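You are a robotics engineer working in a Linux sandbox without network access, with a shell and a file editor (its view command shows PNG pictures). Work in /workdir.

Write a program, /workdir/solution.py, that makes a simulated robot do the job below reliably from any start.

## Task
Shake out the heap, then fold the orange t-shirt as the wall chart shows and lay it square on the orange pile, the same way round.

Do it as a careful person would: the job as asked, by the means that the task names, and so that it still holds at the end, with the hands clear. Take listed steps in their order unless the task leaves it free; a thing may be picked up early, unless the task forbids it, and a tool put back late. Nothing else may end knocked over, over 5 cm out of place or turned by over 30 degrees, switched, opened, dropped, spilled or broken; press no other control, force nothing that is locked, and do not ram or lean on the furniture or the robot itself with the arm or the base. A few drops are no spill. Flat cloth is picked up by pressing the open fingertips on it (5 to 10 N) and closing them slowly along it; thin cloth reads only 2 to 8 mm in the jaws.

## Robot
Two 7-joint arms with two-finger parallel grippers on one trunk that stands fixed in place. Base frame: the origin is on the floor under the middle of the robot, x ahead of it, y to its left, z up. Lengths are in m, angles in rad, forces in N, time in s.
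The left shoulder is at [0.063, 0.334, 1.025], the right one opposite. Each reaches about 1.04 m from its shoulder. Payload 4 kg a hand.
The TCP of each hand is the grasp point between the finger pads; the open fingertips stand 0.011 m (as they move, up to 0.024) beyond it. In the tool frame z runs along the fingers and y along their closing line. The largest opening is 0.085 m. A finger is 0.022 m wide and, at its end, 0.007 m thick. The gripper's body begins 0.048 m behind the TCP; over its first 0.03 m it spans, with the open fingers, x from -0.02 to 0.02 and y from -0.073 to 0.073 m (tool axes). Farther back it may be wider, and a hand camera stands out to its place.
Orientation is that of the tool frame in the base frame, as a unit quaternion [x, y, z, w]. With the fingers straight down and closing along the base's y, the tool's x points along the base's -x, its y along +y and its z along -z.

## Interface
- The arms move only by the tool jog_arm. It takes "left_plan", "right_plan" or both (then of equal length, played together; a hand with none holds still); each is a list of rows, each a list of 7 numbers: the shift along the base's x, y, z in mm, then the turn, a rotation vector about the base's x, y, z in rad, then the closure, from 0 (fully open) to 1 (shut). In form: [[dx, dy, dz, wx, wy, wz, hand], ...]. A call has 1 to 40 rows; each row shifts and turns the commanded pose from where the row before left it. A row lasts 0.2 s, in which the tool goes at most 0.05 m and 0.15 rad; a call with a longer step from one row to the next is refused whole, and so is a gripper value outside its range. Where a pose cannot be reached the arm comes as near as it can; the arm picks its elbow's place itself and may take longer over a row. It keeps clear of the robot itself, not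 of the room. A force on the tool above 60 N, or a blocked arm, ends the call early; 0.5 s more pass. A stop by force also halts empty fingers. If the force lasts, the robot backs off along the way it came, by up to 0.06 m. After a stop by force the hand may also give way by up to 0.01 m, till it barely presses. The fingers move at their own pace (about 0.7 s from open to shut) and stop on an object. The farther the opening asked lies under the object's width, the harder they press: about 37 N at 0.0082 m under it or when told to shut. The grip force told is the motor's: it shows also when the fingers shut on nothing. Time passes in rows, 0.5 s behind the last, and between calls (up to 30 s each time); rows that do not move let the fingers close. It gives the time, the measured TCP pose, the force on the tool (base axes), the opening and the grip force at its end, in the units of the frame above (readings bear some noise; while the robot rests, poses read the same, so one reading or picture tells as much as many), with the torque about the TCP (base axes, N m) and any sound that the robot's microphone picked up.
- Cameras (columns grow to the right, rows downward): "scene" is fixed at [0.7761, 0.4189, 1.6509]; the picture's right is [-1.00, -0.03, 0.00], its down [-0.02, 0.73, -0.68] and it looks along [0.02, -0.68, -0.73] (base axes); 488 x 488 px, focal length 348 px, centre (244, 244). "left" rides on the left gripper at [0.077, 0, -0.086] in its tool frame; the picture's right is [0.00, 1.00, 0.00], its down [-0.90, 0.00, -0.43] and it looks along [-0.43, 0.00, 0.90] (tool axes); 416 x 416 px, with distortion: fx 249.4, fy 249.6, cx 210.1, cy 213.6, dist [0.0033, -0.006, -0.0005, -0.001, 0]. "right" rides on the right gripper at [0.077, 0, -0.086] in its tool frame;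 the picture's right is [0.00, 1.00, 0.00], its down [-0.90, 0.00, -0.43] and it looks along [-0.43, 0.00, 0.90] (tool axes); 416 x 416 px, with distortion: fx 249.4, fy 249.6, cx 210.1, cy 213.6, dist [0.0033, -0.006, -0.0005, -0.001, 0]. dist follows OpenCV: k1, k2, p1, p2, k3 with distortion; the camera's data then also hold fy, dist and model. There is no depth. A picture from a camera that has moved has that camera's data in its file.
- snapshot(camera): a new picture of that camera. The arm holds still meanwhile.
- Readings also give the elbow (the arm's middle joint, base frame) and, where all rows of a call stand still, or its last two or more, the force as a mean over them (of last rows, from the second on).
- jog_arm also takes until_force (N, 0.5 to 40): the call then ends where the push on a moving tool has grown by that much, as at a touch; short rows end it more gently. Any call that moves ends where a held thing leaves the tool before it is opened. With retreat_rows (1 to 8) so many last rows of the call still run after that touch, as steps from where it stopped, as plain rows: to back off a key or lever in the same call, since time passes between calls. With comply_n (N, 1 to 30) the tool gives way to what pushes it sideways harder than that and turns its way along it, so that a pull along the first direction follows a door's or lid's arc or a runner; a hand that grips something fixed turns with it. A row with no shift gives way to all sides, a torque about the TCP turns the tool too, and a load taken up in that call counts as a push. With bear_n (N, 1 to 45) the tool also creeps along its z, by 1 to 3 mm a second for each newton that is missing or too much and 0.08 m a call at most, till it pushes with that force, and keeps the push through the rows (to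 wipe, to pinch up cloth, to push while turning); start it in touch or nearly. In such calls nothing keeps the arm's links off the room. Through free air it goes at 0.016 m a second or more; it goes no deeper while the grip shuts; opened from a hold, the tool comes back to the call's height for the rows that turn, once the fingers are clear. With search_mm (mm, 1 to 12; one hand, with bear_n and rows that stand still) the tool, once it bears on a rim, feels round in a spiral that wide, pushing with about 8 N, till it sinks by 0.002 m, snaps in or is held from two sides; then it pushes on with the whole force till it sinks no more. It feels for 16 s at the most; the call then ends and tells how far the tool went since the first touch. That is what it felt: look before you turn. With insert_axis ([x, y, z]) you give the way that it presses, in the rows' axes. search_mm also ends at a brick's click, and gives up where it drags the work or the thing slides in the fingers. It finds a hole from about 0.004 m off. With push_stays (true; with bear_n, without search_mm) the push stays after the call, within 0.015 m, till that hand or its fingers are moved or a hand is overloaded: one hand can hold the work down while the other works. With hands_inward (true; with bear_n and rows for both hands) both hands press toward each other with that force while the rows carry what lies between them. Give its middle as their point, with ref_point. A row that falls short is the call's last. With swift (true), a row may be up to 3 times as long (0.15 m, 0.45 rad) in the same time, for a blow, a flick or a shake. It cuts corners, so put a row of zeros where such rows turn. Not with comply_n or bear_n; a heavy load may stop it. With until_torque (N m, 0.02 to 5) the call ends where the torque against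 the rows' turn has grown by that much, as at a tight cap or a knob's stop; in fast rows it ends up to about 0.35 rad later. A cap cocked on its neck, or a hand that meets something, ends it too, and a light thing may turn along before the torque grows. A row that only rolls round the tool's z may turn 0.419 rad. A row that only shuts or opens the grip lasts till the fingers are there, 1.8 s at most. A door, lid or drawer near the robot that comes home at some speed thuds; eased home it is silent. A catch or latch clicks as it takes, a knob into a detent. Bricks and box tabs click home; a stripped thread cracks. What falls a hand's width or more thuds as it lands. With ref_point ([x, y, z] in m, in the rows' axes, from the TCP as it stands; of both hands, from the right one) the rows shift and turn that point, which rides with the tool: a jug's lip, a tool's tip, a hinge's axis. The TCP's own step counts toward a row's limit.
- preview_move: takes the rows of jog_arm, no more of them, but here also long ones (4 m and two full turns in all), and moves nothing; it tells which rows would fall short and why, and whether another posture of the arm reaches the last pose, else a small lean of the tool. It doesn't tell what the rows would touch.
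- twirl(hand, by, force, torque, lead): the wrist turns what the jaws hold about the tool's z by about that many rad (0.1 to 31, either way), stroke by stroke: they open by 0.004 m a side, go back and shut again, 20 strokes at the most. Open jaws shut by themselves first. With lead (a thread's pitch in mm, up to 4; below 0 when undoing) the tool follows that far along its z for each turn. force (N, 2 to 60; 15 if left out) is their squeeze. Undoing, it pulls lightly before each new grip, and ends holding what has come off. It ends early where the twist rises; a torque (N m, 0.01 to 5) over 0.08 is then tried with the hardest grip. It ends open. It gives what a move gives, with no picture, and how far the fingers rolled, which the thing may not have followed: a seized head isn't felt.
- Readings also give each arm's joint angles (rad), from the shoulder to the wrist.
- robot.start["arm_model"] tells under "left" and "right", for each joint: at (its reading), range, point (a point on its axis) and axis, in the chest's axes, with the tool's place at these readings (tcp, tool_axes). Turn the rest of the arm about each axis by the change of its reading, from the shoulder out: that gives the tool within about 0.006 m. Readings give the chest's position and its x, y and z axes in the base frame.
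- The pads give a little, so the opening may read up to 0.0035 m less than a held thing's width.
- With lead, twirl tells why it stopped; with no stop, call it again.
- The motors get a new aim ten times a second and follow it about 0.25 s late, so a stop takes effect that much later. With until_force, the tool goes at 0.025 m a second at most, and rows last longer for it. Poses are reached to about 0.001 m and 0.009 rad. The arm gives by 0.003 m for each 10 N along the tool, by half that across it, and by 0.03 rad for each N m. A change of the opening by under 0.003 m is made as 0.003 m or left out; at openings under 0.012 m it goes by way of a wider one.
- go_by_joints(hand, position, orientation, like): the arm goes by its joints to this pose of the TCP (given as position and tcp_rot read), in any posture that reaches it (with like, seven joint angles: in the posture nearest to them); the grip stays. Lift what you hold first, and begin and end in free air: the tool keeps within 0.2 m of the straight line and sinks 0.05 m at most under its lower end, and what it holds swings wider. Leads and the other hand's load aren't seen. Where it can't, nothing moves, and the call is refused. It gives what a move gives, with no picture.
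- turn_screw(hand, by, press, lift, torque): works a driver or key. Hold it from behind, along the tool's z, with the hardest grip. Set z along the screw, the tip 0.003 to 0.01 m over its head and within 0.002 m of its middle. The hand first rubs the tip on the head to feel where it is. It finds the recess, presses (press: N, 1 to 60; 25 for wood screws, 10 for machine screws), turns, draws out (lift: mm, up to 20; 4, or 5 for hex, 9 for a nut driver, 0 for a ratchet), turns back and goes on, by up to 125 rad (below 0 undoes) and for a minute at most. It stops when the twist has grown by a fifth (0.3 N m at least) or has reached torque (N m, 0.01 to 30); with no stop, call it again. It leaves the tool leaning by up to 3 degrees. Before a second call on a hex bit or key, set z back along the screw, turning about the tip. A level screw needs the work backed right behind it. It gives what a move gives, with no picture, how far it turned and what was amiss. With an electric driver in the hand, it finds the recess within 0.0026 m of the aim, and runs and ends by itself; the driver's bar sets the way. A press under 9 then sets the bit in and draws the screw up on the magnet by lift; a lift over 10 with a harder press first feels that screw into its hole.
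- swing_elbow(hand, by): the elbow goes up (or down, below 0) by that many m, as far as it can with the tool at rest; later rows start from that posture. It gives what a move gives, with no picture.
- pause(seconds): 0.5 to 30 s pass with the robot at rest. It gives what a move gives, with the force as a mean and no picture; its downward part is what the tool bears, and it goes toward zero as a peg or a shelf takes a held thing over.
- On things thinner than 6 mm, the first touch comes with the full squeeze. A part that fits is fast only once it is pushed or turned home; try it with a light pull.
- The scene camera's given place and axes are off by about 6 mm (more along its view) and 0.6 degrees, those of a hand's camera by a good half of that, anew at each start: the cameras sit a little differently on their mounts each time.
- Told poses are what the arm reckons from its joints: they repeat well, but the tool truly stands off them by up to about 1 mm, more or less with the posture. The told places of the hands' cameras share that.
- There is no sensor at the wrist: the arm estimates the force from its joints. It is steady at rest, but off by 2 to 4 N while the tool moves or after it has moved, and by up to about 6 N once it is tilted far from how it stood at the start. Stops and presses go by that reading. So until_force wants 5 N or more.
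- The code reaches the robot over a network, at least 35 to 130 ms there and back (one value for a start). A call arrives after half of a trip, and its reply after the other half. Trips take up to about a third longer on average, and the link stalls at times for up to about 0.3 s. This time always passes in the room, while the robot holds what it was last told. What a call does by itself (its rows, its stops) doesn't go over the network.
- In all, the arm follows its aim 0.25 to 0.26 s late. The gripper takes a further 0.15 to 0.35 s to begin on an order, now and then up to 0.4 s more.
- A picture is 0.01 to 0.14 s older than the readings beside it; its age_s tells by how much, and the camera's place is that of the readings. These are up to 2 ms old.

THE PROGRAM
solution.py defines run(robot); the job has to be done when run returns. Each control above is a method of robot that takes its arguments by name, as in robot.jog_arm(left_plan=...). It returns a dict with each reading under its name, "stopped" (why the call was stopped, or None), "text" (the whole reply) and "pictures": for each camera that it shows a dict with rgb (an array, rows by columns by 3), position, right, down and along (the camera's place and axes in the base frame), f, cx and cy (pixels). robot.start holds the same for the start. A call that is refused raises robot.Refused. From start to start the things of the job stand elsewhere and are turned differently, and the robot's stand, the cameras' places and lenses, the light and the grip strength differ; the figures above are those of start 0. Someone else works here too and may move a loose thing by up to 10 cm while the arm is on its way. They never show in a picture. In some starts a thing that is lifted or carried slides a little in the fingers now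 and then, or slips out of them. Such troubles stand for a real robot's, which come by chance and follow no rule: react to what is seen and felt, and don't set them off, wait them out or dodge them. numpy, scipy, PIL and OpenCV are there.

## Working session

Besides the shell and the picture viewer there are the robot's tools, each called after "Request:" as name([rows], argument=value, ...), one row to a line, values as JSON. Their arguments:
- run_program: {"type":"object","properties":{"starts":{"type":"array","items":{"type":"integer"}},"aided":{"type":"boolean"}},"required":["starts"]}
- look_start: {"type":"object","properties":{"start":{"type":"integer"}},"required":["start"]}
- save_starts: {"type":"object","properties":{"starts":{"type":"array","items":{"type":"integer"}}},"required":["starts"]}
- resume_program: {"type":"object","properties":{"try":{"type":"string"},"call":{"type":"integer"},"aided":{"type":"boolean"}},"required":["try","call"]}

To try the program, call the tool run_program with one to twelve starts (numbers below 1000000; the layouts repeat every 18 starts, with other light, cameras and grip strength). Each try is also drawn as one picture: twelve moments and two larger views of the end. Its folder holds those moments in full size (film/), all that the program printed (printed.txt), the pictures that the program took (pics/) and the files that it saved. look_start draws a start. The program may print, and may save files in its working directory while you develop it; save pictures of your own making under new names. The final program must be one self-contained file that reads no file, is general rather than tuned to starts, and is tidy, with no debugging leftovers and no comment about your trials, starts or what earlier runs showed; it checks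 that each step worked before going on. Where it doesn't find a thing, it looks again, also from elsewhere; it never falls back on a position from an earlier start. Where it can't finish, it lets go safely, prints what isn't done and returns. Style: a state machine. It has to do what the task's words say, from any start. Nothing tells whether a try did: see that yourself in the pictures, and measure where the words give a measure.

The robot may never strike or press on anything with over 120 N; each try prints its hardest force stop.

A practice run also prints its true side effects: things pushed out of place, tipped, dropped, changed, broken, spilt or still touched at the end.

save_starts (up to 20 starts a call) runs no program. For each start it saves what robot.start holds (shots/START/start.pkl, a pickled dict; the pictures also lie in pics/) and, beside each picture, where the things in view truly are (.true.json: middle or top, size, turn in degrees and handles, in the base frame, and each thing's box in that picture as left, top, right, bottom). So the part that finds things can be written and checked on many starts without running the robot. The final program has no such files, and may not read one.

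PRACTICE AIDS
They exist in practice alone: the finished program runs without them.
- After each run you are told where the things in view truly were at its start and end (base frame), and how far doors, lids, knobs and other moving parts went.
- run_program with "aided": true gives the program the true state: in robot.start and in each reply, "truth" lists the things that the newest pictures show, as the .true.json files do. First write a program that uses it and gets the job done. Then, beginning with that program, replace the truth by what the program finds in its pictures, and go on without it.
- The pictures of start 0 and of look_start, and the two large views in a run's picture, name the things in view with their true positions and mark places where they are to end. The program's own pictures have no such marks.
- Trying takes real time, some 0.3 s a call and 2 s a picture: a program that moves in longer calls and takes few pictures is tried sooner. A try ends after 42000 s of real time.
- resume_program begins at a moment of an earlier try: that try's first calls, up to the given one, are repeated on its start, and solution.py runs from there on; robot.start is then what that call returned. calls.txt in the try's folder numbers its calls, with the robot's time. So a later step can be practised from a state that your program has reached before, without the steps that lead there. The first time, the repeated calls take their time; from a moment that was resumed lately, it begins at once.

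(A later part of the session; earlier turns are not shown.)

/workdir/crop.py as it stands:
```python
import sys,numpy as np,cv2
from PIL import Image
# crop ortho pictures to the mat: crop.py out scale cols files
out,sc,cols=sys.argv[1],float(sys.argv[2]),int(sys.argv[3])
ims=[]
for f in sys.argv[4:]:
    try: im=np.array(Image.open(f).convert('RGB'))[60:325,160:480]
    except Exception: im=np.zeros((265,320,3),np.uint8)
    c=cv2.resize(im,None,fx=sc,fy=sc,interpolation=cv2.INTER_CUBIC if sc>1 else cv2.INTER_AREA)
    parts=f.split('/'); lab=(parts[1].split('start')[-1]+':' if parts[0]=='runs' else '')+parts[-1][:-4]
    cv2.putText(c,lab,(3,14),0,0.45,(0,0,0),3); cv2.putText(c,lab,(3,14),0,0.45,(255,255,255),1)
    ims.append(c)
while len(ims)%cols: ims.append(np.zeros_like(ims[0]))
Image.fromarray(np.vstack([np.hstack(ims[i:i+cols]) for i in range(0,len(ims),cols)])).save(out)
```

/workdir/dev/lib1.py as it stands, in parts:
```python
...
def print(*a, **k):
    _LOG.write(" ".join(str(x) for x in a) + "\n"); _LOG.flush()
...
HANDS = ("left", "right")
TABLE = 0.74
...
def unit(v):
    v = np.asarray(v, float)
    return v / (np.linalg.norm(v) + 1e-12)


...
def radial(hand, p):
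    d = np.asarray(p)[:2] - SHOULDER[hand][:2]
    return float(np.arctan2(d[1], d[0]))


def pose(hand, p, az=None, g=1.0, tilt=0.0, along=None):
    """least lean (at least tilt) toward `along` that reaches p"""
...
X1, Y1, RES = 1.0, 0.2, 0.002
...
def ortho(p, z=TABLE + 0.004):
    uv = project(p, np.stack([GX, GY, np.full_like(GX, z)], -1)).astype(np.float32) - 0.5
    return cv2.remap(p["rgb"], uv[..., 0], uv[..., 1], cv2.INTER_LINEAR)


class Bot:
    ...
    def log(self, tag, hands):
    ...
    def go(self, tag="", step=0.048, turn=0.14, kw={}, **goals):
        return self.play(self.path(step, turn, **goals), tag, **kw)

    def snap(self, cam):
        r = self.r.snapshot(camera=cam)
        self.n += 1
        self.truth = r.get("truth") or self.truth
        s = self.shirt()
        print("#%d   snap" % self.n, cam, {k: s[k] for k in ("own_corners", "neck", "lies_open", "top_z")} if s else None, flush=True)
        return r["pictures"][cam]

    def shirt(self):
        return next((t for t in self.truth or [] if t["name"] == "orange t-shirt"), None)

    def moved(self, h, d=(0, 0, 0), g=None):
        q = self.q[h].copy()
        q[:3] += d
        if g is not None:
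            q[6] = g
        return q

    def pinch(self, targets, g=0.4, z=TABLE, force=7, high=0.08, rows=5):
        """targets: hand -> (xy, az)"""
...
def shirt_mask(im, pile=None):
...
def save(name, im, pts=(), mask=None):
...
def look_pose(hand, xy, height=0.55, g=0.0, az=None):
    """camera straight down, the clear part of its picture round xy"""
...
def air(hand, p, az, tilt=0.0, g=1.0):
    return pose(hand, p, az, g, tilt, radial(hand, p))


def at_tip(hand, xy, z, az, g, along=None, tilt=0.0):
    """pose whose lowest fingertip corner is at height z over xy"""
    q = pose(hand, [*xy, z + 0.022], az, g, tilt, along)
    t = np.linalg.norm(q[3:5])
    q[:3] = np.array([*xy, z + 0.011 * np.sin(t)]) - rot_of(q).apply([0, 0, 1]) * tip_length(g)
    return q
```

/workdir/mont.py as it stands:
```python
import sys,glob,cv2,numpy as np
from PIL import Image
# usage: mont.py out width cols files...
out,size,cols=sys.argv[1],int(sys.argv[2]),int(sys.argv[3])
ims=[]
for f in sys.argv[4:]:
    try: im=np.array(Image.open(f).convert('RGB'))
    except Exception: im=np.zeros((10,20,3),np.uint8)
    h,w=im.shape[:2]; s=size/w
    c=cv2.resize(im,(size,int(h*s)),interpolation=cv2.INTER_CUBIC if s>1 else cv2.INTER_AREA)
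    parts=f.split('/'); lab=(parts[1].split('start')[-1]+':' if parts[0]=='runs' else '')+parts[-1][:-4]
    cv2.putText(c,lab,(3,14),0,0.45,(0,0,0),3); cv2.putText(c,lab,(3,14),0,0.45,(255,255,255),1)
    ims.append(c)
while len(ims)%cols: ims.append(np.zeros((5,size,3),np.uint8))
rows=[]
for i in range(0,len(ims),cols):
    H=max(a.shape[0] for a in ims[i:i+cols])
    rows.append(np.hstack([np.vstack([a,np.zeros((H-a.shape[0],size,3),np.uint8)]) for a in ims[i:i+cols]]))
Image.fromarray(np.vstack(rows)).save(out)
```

```bash
cd /workdir; grep wall runs/005_start1/log.txt; for s in 18 20 21 22 23 24 25 26 27 28 29; do echo $s $(grep -h -E "^(wall|var|taut|area)" runs/006_start$s/log.txt | awk '/^area/{printf "A%s ",$4;next}/^taut/{printf "T%.3f ",$2;next}{printf "%s ",$2}') W $(grep -E "\] pinch" -A3 runs/006_start$s/log.txt | grep -o " w [0-9.]*" | awk '{printf "%.1f ",$2*1000}'); done; grep -h "stopped" runs/006_start23/log.txt | grep -v "as was asked" | cut -c1-220; python3 crop.py tmp/a.png 0.9 5 runs/006_start{18,20,21,22,23,24}/o{1,2,3,4,5}.png;python3 crop.py tmp/b.png 0.9 5 runs/006_start{25,26,27,28,29}/o{1,2,3,4,5}.png; ls runs/005_start1/pics | grep png | tr '\n' ' '
```

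```text
wall 21:28:41
wall 21:38:53
18 21:39:48 0 A0.21 A0.4 T0.485 A0.68 T0.314 A0.9 T0.264 A0.85 22:00:30 W 2.8 2.4 2.4 7.2 2.8 5.2 6.0 2.8
20 21:39:36 1 A0.21 A0.4 T0.379 A0.66 T0.300 A0.81 T0.307 A0.61 22:05:36 W 5.5 2.9 3.3 6.8 2.4 3.3 2.4 5.9
21 21:39:45 1 A0.18 A0.39 T0.500 A0.52 T0.448 A0.61 T0.281 A0.67 T0.270 A0.51 22:08:25 W 5.5 2.0 2.0 4.4 2.0 2.9 3.5 5.5 2.0 2.0
22 21:39:35 0 A0.2 A0.35 T0.476 A0.49 T0.454 A0.68 T0.283 A0.89 T0.259 A0.85 22:05:01 W 2.9 2.9 2.3 3.5 2.3 3.5 3.5 3.2 2.0 2.3
23 21:39:46 1 A0.18 A0.35 T0.481 A0.28 T0.506 A0.29 T0.249 W 7.6 4.0 3.2 8.4 0.0 0.0 3.2 0.0
24 21:39:48 1 A0.21 A0.36 T0.457 A0.65 T0.302 A0.75 T0.319 A0.45 22:00:59 W 6.1 2.7 3.1 3.1 3.1 2.0 2.0 2.7
25 21:39:48 1 A0.2 A0.44 T0.537 A0.6 T0.520 A0.68 T0.314 A0.85 T0.336 A0.61 22:05:33 W 2.9 2.9 2.9 7.2 1.9 2.4 3.1 6.7 2.4 2.4
26 21:39:35 0 A0.18 A0.41 T0.466 A0.52 T0.476 A0.66 T0.296 A0.84 T0.282 A0.38 22:10:10 W 7.0 5.9 2.2 6.7 1.5 7.0 3.0 3.0 0.0 4.8
27 21:39:36 0 A0.2 A0.36 T0.476 A0.26 T0.340 A0.26 T0.280 A0.26 21:54:51 W 2.4 2.4 7.7 7.7 34.1 34.3 0.0 0.0
28 21:39:36 0 A0.18 A0.42 T0.522 A0.29 T0.309 A0.29 T0.279 A0.29 21:55:08 W 7.5 4.1 5.2 7.2 34.5 33.9 33.9 34.5
29 21:39:36 0 A0.21 A0.36 T0.477 A0.75 T0.283 A0.89 T0.259 A0.81 21:59:42 W 3.2 2.7 3.5 3.2 3.5 3.5 2.5 3.5
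      ! stopped in row 13 (right hand): the force on the tool passed its limit at 74 N (the readings are from after the stop); the commanded pose is now the measured one
027_right.png 028_right.png 031_right.png 033_right.png 035_right.png 036_scene.png 038_right.png 040_right.png 043_right.png 045_right.png 048_right.png 050_right.png 051_scene.png 053_right.png 055_right.png 058_right.png 060_right.png 061_scene.png 
```

View /workdir/tmp/a.png

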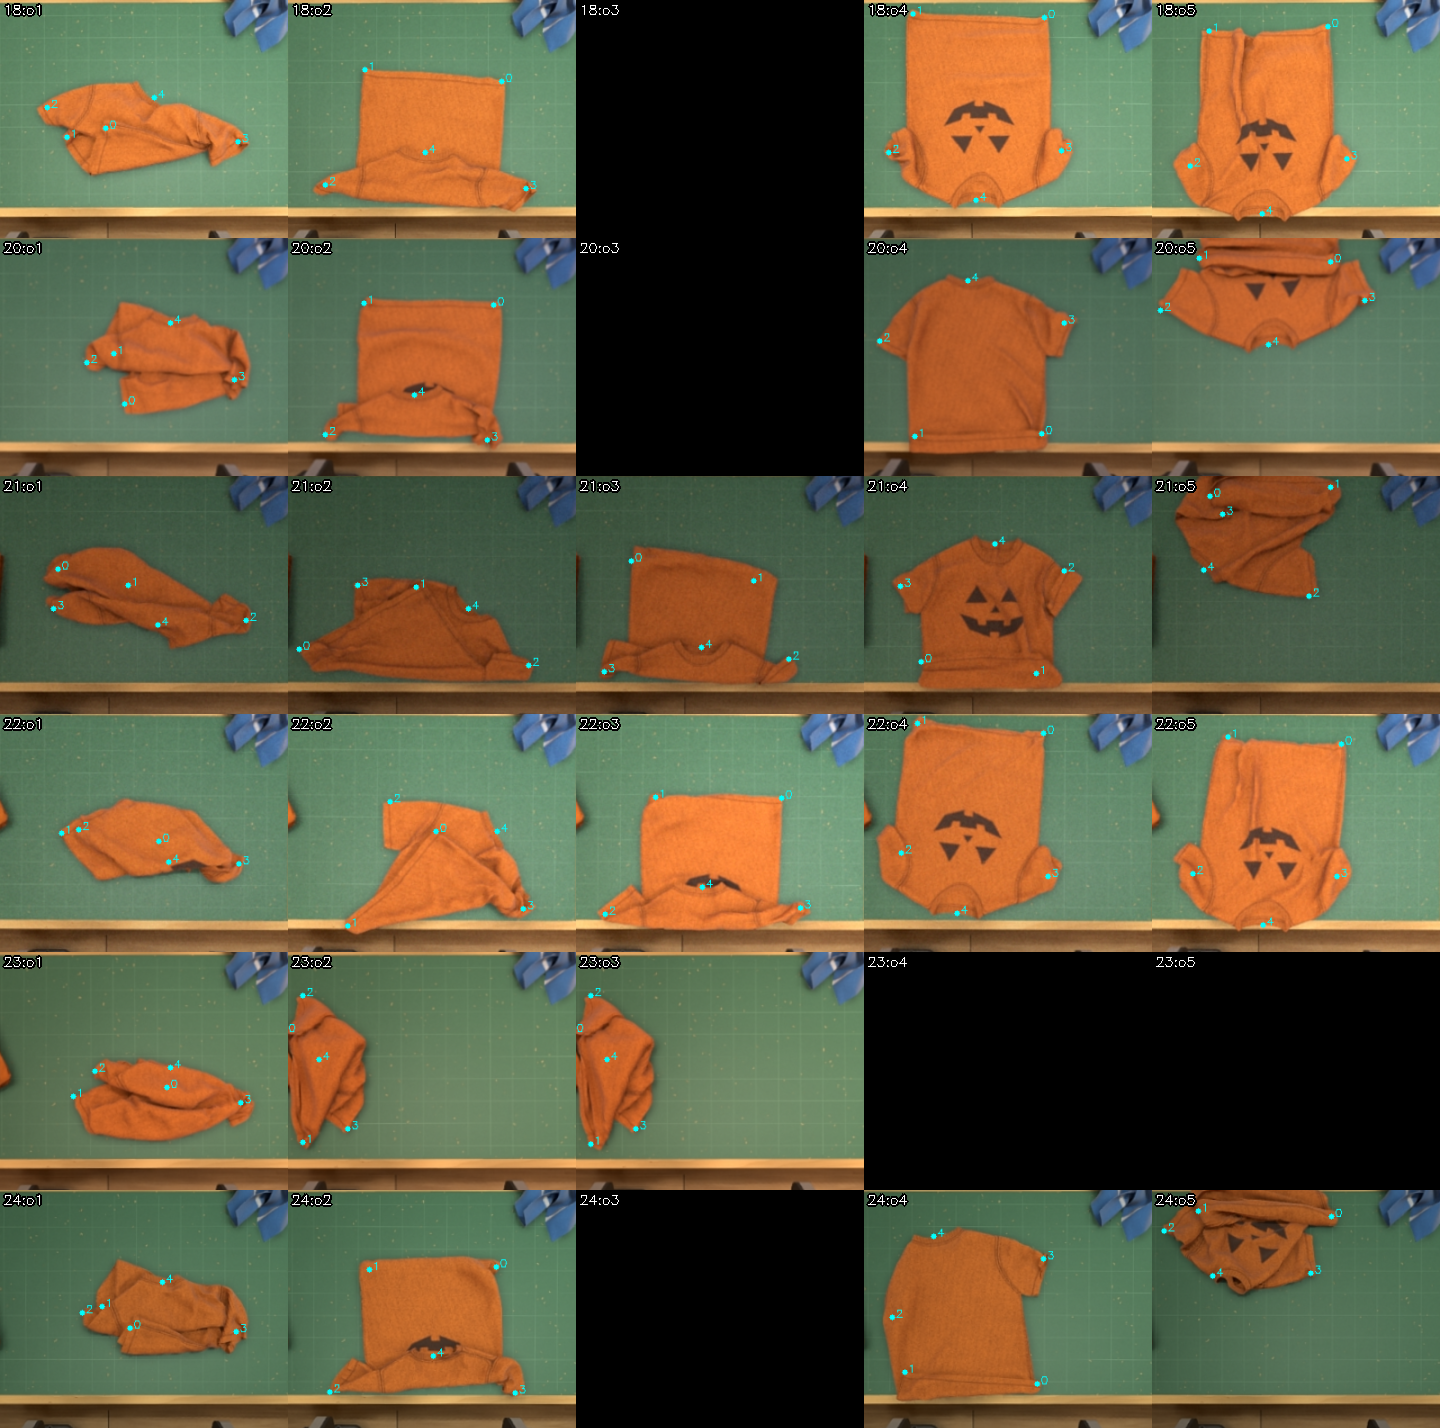

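View /workdir/tmp/b.png

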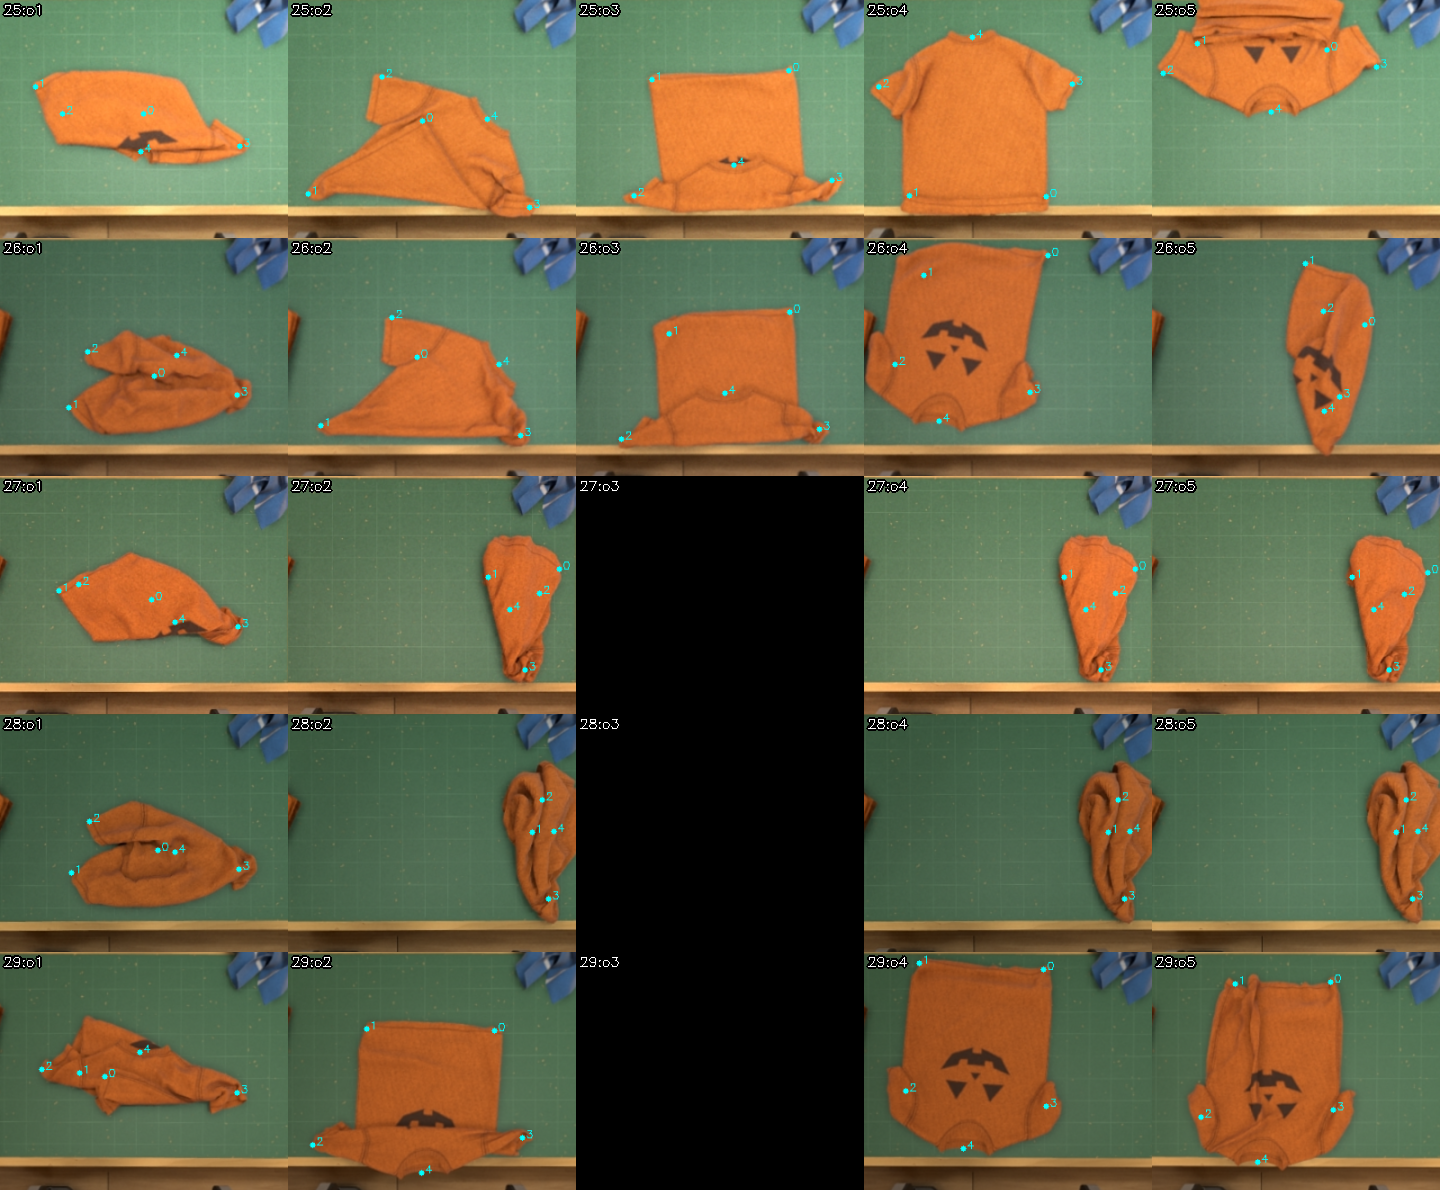

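```bash
cd /workdir; python3 mont.py tmp/a.png 330 5 runs/005_start1/pics/{031,033,035,038,040}_right.png runs/005_start1/pics/{045,048,050,053,055}_right.png runs/005_start1/f1.png runs/005_start1/f2.png runs/005_start1/pics/{060_right,051_scene,061_scene}.png; python3 mont.py tmp/b.png 400 4 $(for s in 18 22 25 29; do ls runs/006_start$s/pics/*scene.png | tail -2; done); for s in 23 27 28; do grep -E "\] (stretch|shake|lift)" -A3 runs/006_start$s/log.txt | grep -v "!" | sed 's/err.*F/F/; s/ q .*//' | sed -n '5,16p' | tr '\n' ' ' | tr -s ' '; echo; echo; done
```

```text
#7 [ 377.5 real 30.5 sim] lay r [0.5594, -0.6622, 0.773] F [-0.3, 0.8, 4.5] w 0.004 -- #12 [ 683.7 real 51.3 sim] lift l [0.6393, -0.2098, 1.164] F [-0.5, -1.8, -1.6] w 0.0032 r [0.6375, -0.5671, 1.1676] F [-2.4, -1.9, 0.8] w 0.0072 #13 [ 739.3 real 54.9 sim] stretch l [0.6379, -0.1482, 1.1628] F [-1.0, 0.3, -0.8] w 0.0032 r [0.6384, -0.6293, 1.1669] F [-2.1, -2.5, 2.8] w 0.006 -- #14 [ 773.6 real 58.2 sim] shake l [0.6408, -0.1797, 1.171] F [-1.8, -1.1, -0.8] w 0.0032 

#7 [ 267.7 real 26.9 sim] lay r [0.5594, -0.6607, 0.7715] F [-2.6, 1.2, 1.7] w 0.0024 -- #12 [ 570.1 real 46.7 sim] lift l [0.6399, -0.1983, 1.1627] F [0.7, 0.0, -1.0] w 0.0077 r [0.638, -0.5795, 1.167] F [0.1, 0.5, 0.2] w 0.0043 #13 [ 606.3 real 49.3 sim] stretch l [0.6387, -0.1513, 1.1643] F [-0.6, -0.7, 0.4] w 0.0 r [0.6383, -0.6269, 1.167] F [-2.0, 0.1, 1.4] w 0.0043 -- #14 [ 658.3 real 53.4 sim] shake l [0.6393, -0.1812, 1.1706] F [-1.2, -1.0, 0.8] w 0.0 

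#7 [ 385.4 real 31.1 sim] lay r [0.5582, -0.6616, 0.7724] F [-0.2, 3.0, 6.3] w 0.0041 -- #12 [ 684.5 real 52.6 sim] lift l [0.64, -0.2022, 1.1621] F [-0.3, -0.9, -2.6] w 0.0041 r [0.638, -0.5746, 1.1662] F [0.6, -1.4, -1.2] w 0.0041 #13 [ 728.4 real 56.1 sim] stretch l [0.6399, -0.1279, 1.1613] F [-0.9, -0.6, -1.1] w 0.0 r [0.6384, -0.6496, 1.1656] F [0.8, -1.2, -1.2] w 0.0041 -- #14 [ 778.9 real 60.3 sim] shake l [0.6389, -0.1815, 1.171] F [0.9, -0.8, -1.1] w 0.0 
```

View /workdir/tmp/a.png

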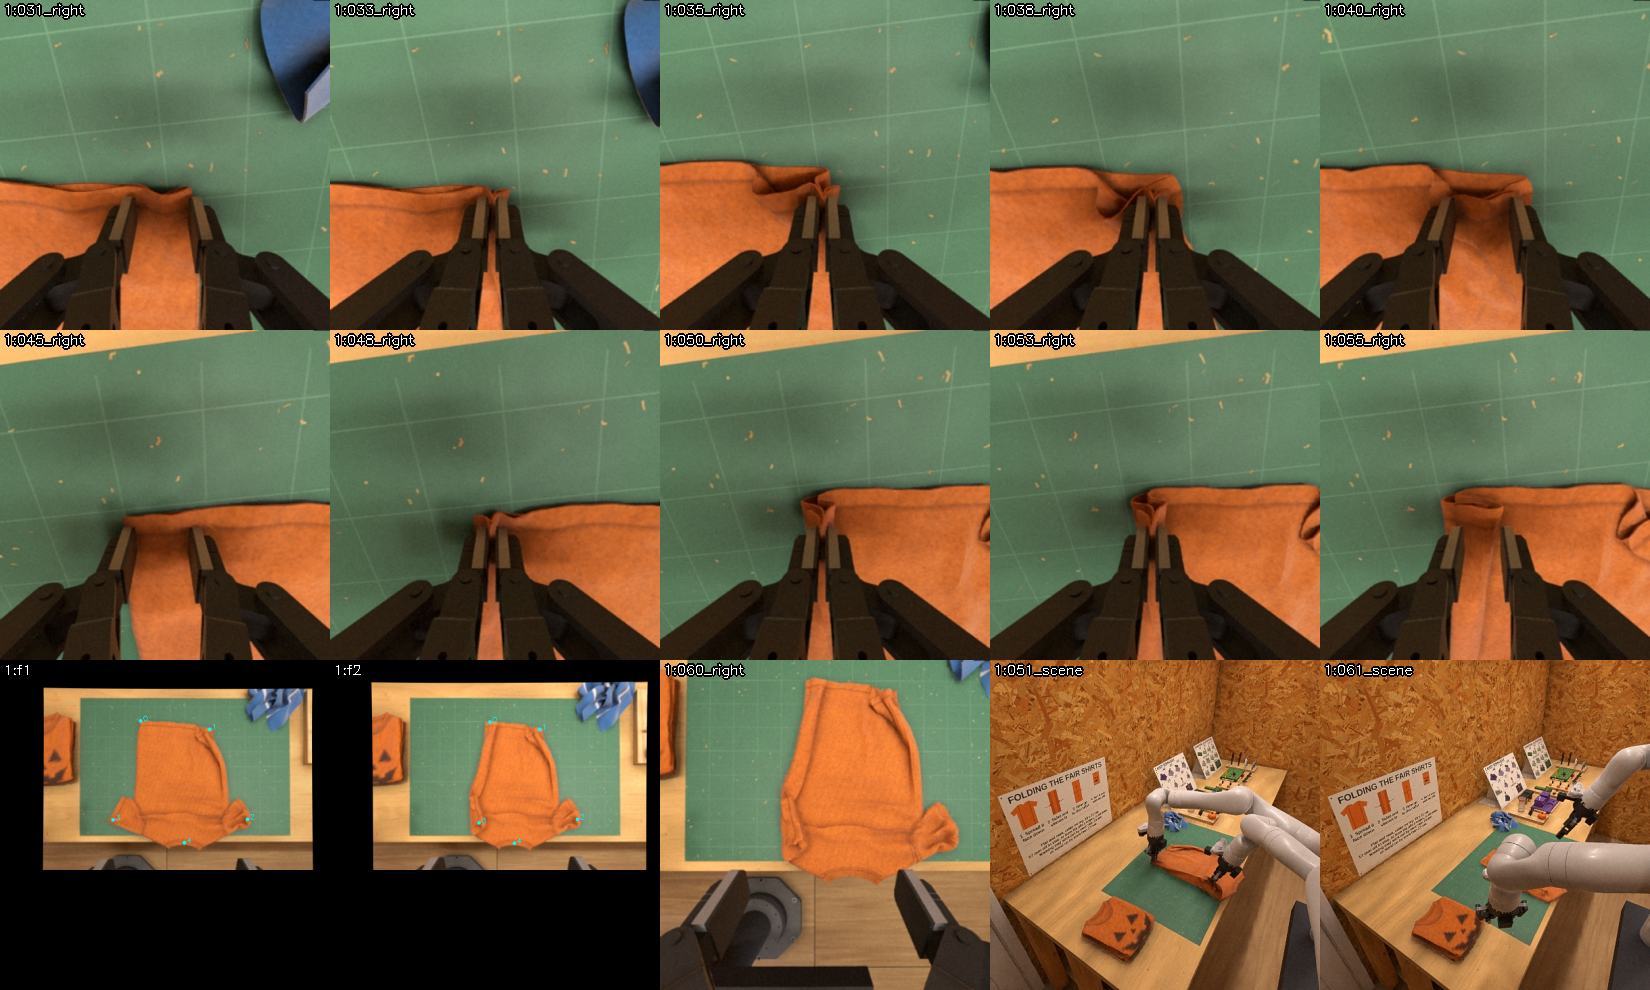

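View /workdir/tmp/b.png

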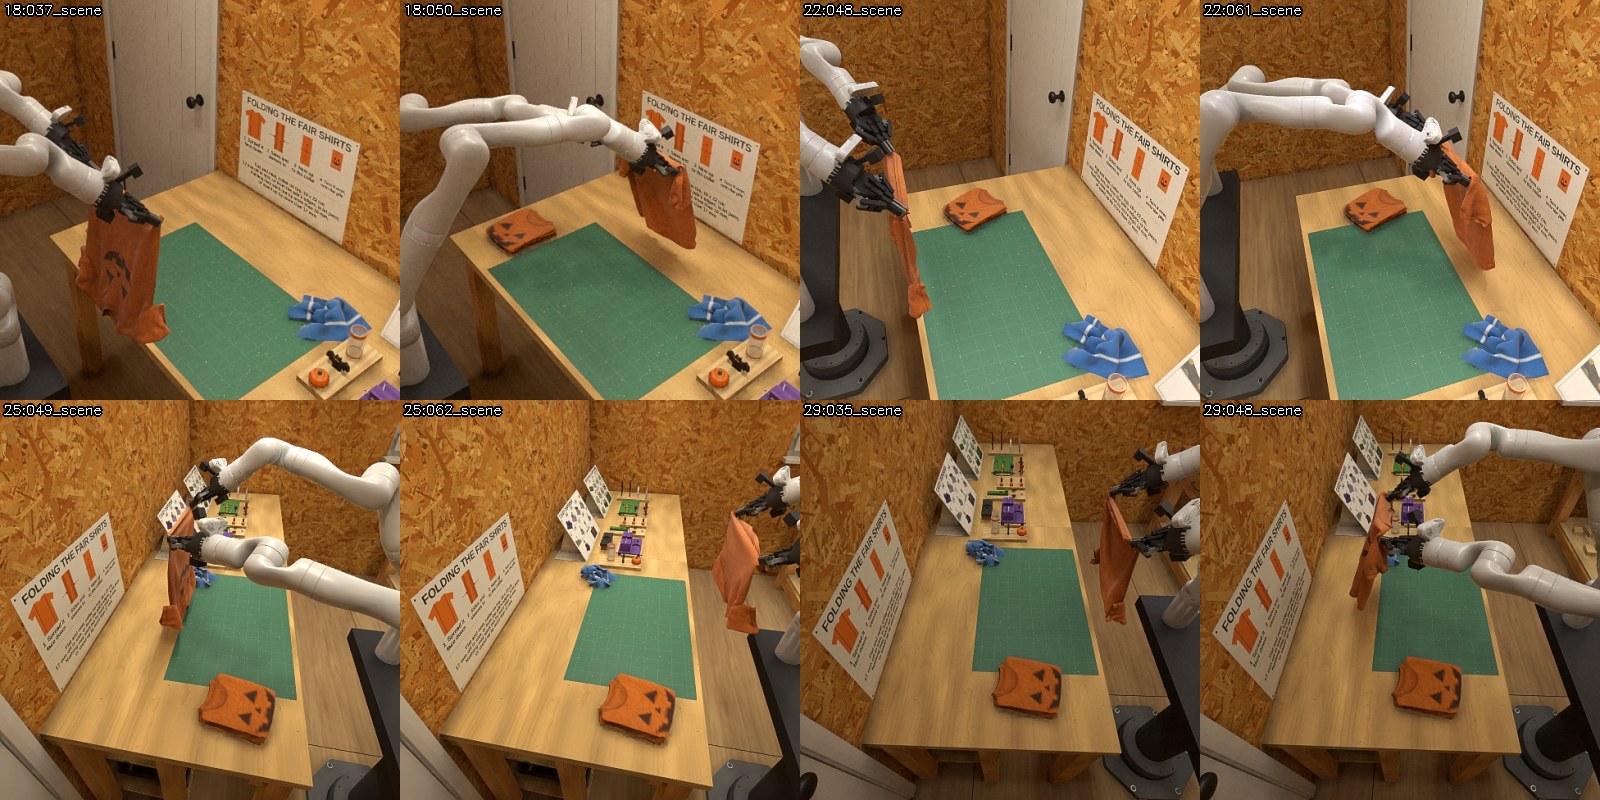

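```bash
cd /workdir; python3 - <<'E'
import cv2,numpy as np
from PIL import Image
def c(f,x0,y0,x1,y1,W=660):
    im=np.array(Image.open(f).convert('RGB'))[y0:y1,x0:x1].astype(float)
    im=np.clip((im/255)**0.8*270,0,255).astype(np.uint8)
    return cv2.resize(im,(W,440),interpolation=cv2.INTER_CUBIC)
P='runs/005_start1/pics/'
a=[c(P+'031_right.png',60,190,270,330),c(P+'035_right.png',80,170,260,290),c(P+'040_right.png',110,180,290,300),c(P+'055_right.png',120,170,300,290),c(P+'060_right.png',100,10,310,150),c(P+'060_right.png',80,130,380,290)]
Image.fromarray(np.vstack([np.hstack(a[i:i+2]) for i in (0,2,4)])).save('tmp/a.png')
E
```

```text
(no output)
```

View /workdir/tmp/a.png

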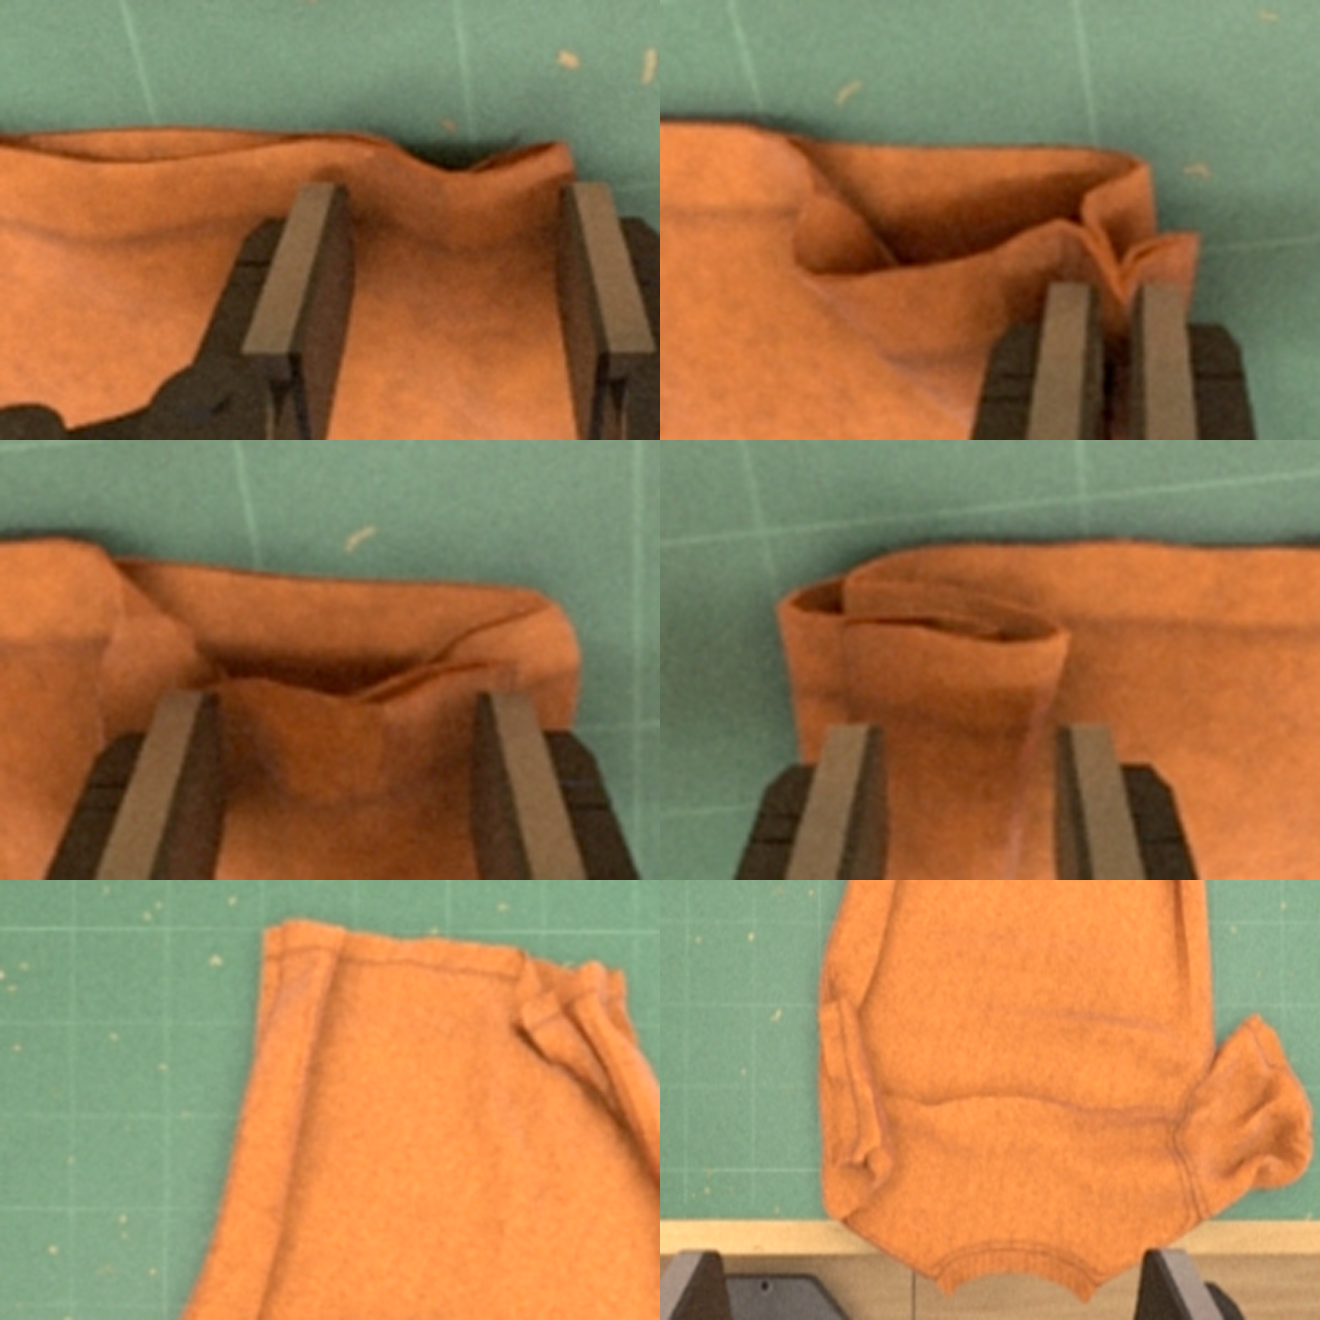

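```bash
cd /workdir
cat > dev/common.py <<'E'

class Dev:
    def __init__(self, robot):
        self.b = b = Bot(robot)
        self.LOOK = look_pose("right", (0.61, -0.40))
        self.park = pose("left", [0.5, 0.02, 0.95], -0.9, 0.4, 0.3)
        self.pile = dict(centre=[0.7, 0.2, 0], yaw=0)

    def look(self, name, hand="right"):
        b = self.b
        im = ortho(b.snap(hand)); m = shirt_mask(im, self.pile); s = b.shirt()
        print("area", name, m.sum() * RES * RES, s["lies_open"])
        save(name, im, s["own_corners"] + [s["neck"]])
        return m

    def away(self, hands, g=None):
        b = self.b
        b.go("away", **{h: [b.moved(h, (0, 0, 0.08), g=g), self.LOOK if h == "right" else self.park] for h in hands})

    def release(self, hands, g=0.4):
        b = self.b
        b.go("release", **{h: [b.moved(h, g=(1 + g) / 2), b.moved(h, g=g), b.moved(h, g=g), b.moved(h, g=g), b.moved(h, (0, 0, 0.08), g=g), self.LOOK if h == "right" else self.park] for h in hands})

    def hem(self):
        s = self.b.shirt(); K = np.array(s["own_corners"])[:, :2]
        if K[0, 1] < K[1, 1]:
            K = K[[1, 0, 3, 2]]
        u = unit(K[1] - K[0]); v = np.array([-u[1], u[0]])
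        v *= np.sign(v @ (np.array(s["centre"][:2]) - K[0]))
        return K, u, v   # K: hem left, hem right, sleeve right, sleeve left

    def spread(self, yc=-0.39, xh=0.785):
        b = self.b
        K, u, v = self.hem()
        A, B = K[0] + 0.016 * (u + v), K[1] + 0.016 * (v - u)
        b.pinch({"left": (A, radial("left", A)), "right": (B, radial("right", B) + 0.3)}, g=0.45)
        d = np.linalg.norm(A - B) - 0.008
        turn = (-np.pi / 2 - np.arctan2(*(B - A)[::-1]) + np.pi) % (2 * np.pi) - np.pi
        az = {h: b.q[h][5] + turn for h in HANDS}
        side = {"left": 1, "right": -1}
        def both(x, z, tilt):
            return {h: air(h, [x, yc + side[h] * d / 2, z], az[h], tilt) for h in HANDS}
        up = {h: air(h, b.q[h][:3] + [-0.03, 0, 0.12], b.q[h][5]) for h in HANDS}
        W = [up, both(0.5, 1.24, 0.6), both(0.345, 1.23, 0.6)]
        b.go("lift", **{h: [w[h] for w in W] for h in HANDS})
        b.snap("scene")
        end = {h: at_tip(h, [xh - 0.016, yc + side[h] * d / 2], TABLE + 0.004, az[h], 1.0) for h in HANDS}
        W = [both(0.345, 0.99, 0.4), both(0.58, 0.80, 0.2), end]
        b.go("drag", **{h: [w[h] for w in W] for h in HANDS})
        self.release(HANDS, 0.45)
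E
cat > dev/e5.py <<'E'

def run(robot):
    D = Dev(robot)
    D.spread()
    D.look("s0")
    D.b.go("close", right=[look_pose("right", (0.55, -0.39), 0.45)])
    D.look("s1")
E
cat dev/lib1.py dev/common.py dev/e5.py > solution.py; python3 -m py_compile solution.py; grep -h "!" runs/006_start*/log.txt | sed 's/[0-9.]\+/N/g' | cut -c1-170 | sort | uniq -c | sort -rn | head
```

```text
     16       ! stopped in row N (left hand): the force on the tool changed by as much as was asked; the commanded pose now lies on the row's line, as far along as the tool got
     11       ! stopped in row N (right hand): the force on the tool changed by as much as was asked; the commanded pose now lies on the row's line, as far along as the tool got
      6       ! left hand out of reach, approached as far as the arm can: row N (row N: joint N at its end (N is at the shoulder); short by N m and N rad)
      4       ! stops so far: N, the hardest at N N
      2       ! stopped in row N (left hand): the held thing left the tool; the commanded pose is now the measured one
      2       ! left hand out of reach, approached as far as the arm can: row N (row N: the arm would meet the other arm; short by N m and N rad)
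      1       ! stopped in row N (right hand): the force on the tool passed its limit at N N (the readings are from after the stop); the commanded pose is now the measured one
```

Request:
resume_program(try="004_start1", call=19, aided=true)

```text
start 1: the program ran to its end; ended at 88 s after 9 calls; force stops 0; side effects: none; picture: runs/007_start1/film.png
truly, at the start (base frame, m): orange t-shirt middle [0.521, -0.337, 0.775], its own corners (two of the hem, then the upper outer ends) [[0.528, -0.293, 0.741], [0.548, -0.343, 0.742], [0.531, -0.453, 0.741], [0.463, -0.297, 0.741]], the middle of its top edge [0.52, -0.367, 0.796], 18% lying open; pumpkin lid middle [0.686, -0.865, 0.777], turned -90.0 degrees; folded orange t-shirt middle [0.701, 0.025, 0.771], turned -87.0 degrees
truly, at the end (base frame, m): orange t-shirt middle [0.56, -0.398, 0.744], its own corners (two of the hem, then the upper outer ends) [[0.78, -0.244, 0.742], [0.781, -0.538, 0.753], [0.431, -0.61, 0.745], [0.431, -0.232, 0.745]], the middle of its top edge [0.386, -0.401, 0.716], 90% lying open; folded orange t-shirt middle [0.701, 0.025, 0.771], turned -87.0 degrees; folded orange t-shirt middle [0.712, 0.031, 0.75], turned -89.0 degrees
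```

```bash
cd /workdir; R=$(ls -d runs/* | tail -1); sed 's/ q .*//' $R/log.txt | cut -c1-200; python3 mont.py tmp/a.png 520 3 $(ls $R/pics/*.png | tail -3)
```

```text
wall 22:24:19
#1 [   4.4 real   60.8 sim] to pinch
       l [0.7662, -0.2784, 0.7698] err [0.001 0.    0.001] F [1.1, -0.7, 3.8] w 0.0484
       r [0.7459, -0.5656, 0.7694] err [-0. -0. -0.] F [-0.8, 0.4, -1.1] w 0.0464
#2 [  70.2 real   70.9 sim] pinch
       l [0.7778, -0.2922, 0.7649] err [ 0.013 -0.014 -0.004] F [-2.2, 0.2, 9.9] w 0.0032
       r [0.7491, -0.5628, 0.7664] err [ 0.003  0.002 -0.003] F [1.5, 3.5, 6.9] w 0.004
#3 [ 104.4 real   75.1 sim] lift
       l [0.3447, -0.2527, 1.2226] err [-0.     0.003 -0.007] F [1.2, -2.2, 2.2] w 0.0032
       r [0.3415, -0.5269, 1.2228] err [-0.003 -0.002 -0.007] F [-1.4, 1.7, -3.7] w 0.004
#4   snap scene {'own_corners': [[0.348, -0.261, 1.191], [0.36, -0.531, 1.215], [0.328, -0.57, 0.898], [0.329, -0.233, 0.885]], 'neck': [0.28, -0.411, 0.822], 'lies_open': 0.23, 'top_z': 1.227}
#5 [ 138.7 real   79.6 sim] drag
       l [0.7545, -0.2454, 0.7673] err [-0.     0.    -0.002] F [-0.3, -3.3, 7.4] w 0.0032
       r [0.7656, -0.5271, 0.7665] err [-0.001 -0.002 -0.003] F [-3.3, 2.9, 4.9] w 0.004
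#6 [ 162.0 real   86.1 sim] release
       l [0.5008, 0.0226, 0.9411] err [ 0.001  0.003 -0.009] F [-0.1, -0.8, 1.2] w 0.0499
       r [0.3939, -0.4035, 1.1718] err [-0.002 -0.004 -0.007] F [-0.3, -0.2, -0.8] w 0.0848
#7   snap right {'own_corners': [[0.78, -0.244, 0.742], [0.781, -0.538, 0.753], [0.431, -0.61, 0.745], [0.431, -0.232, 0.745]], 'neck': [0.386, -0.401, 0.716], 'lies_open': 0.9, 'top_z': 0.776}
area s0 0.12906399999999998 0.9
#8 [ 163.6 real   87.5 sim] close
       r [0.3677, -0.3943, 1.0722] err [-0.001 -0.004 -0.007] F [-1.6, -0.8, -1.6] w 0.0848
#9   snap right {'own_corners': [[0.78, -0.244, 0.742], [0.781, -0.538, 0.753], [0.431, -0.61, 0.745], [0.431, -0.232, 0.745]], 'neck': [0.386, -0.401, 0.716], 'lies_open': 0.9, 'top_z': 0.776}
area s1 0.12712 0.9
```

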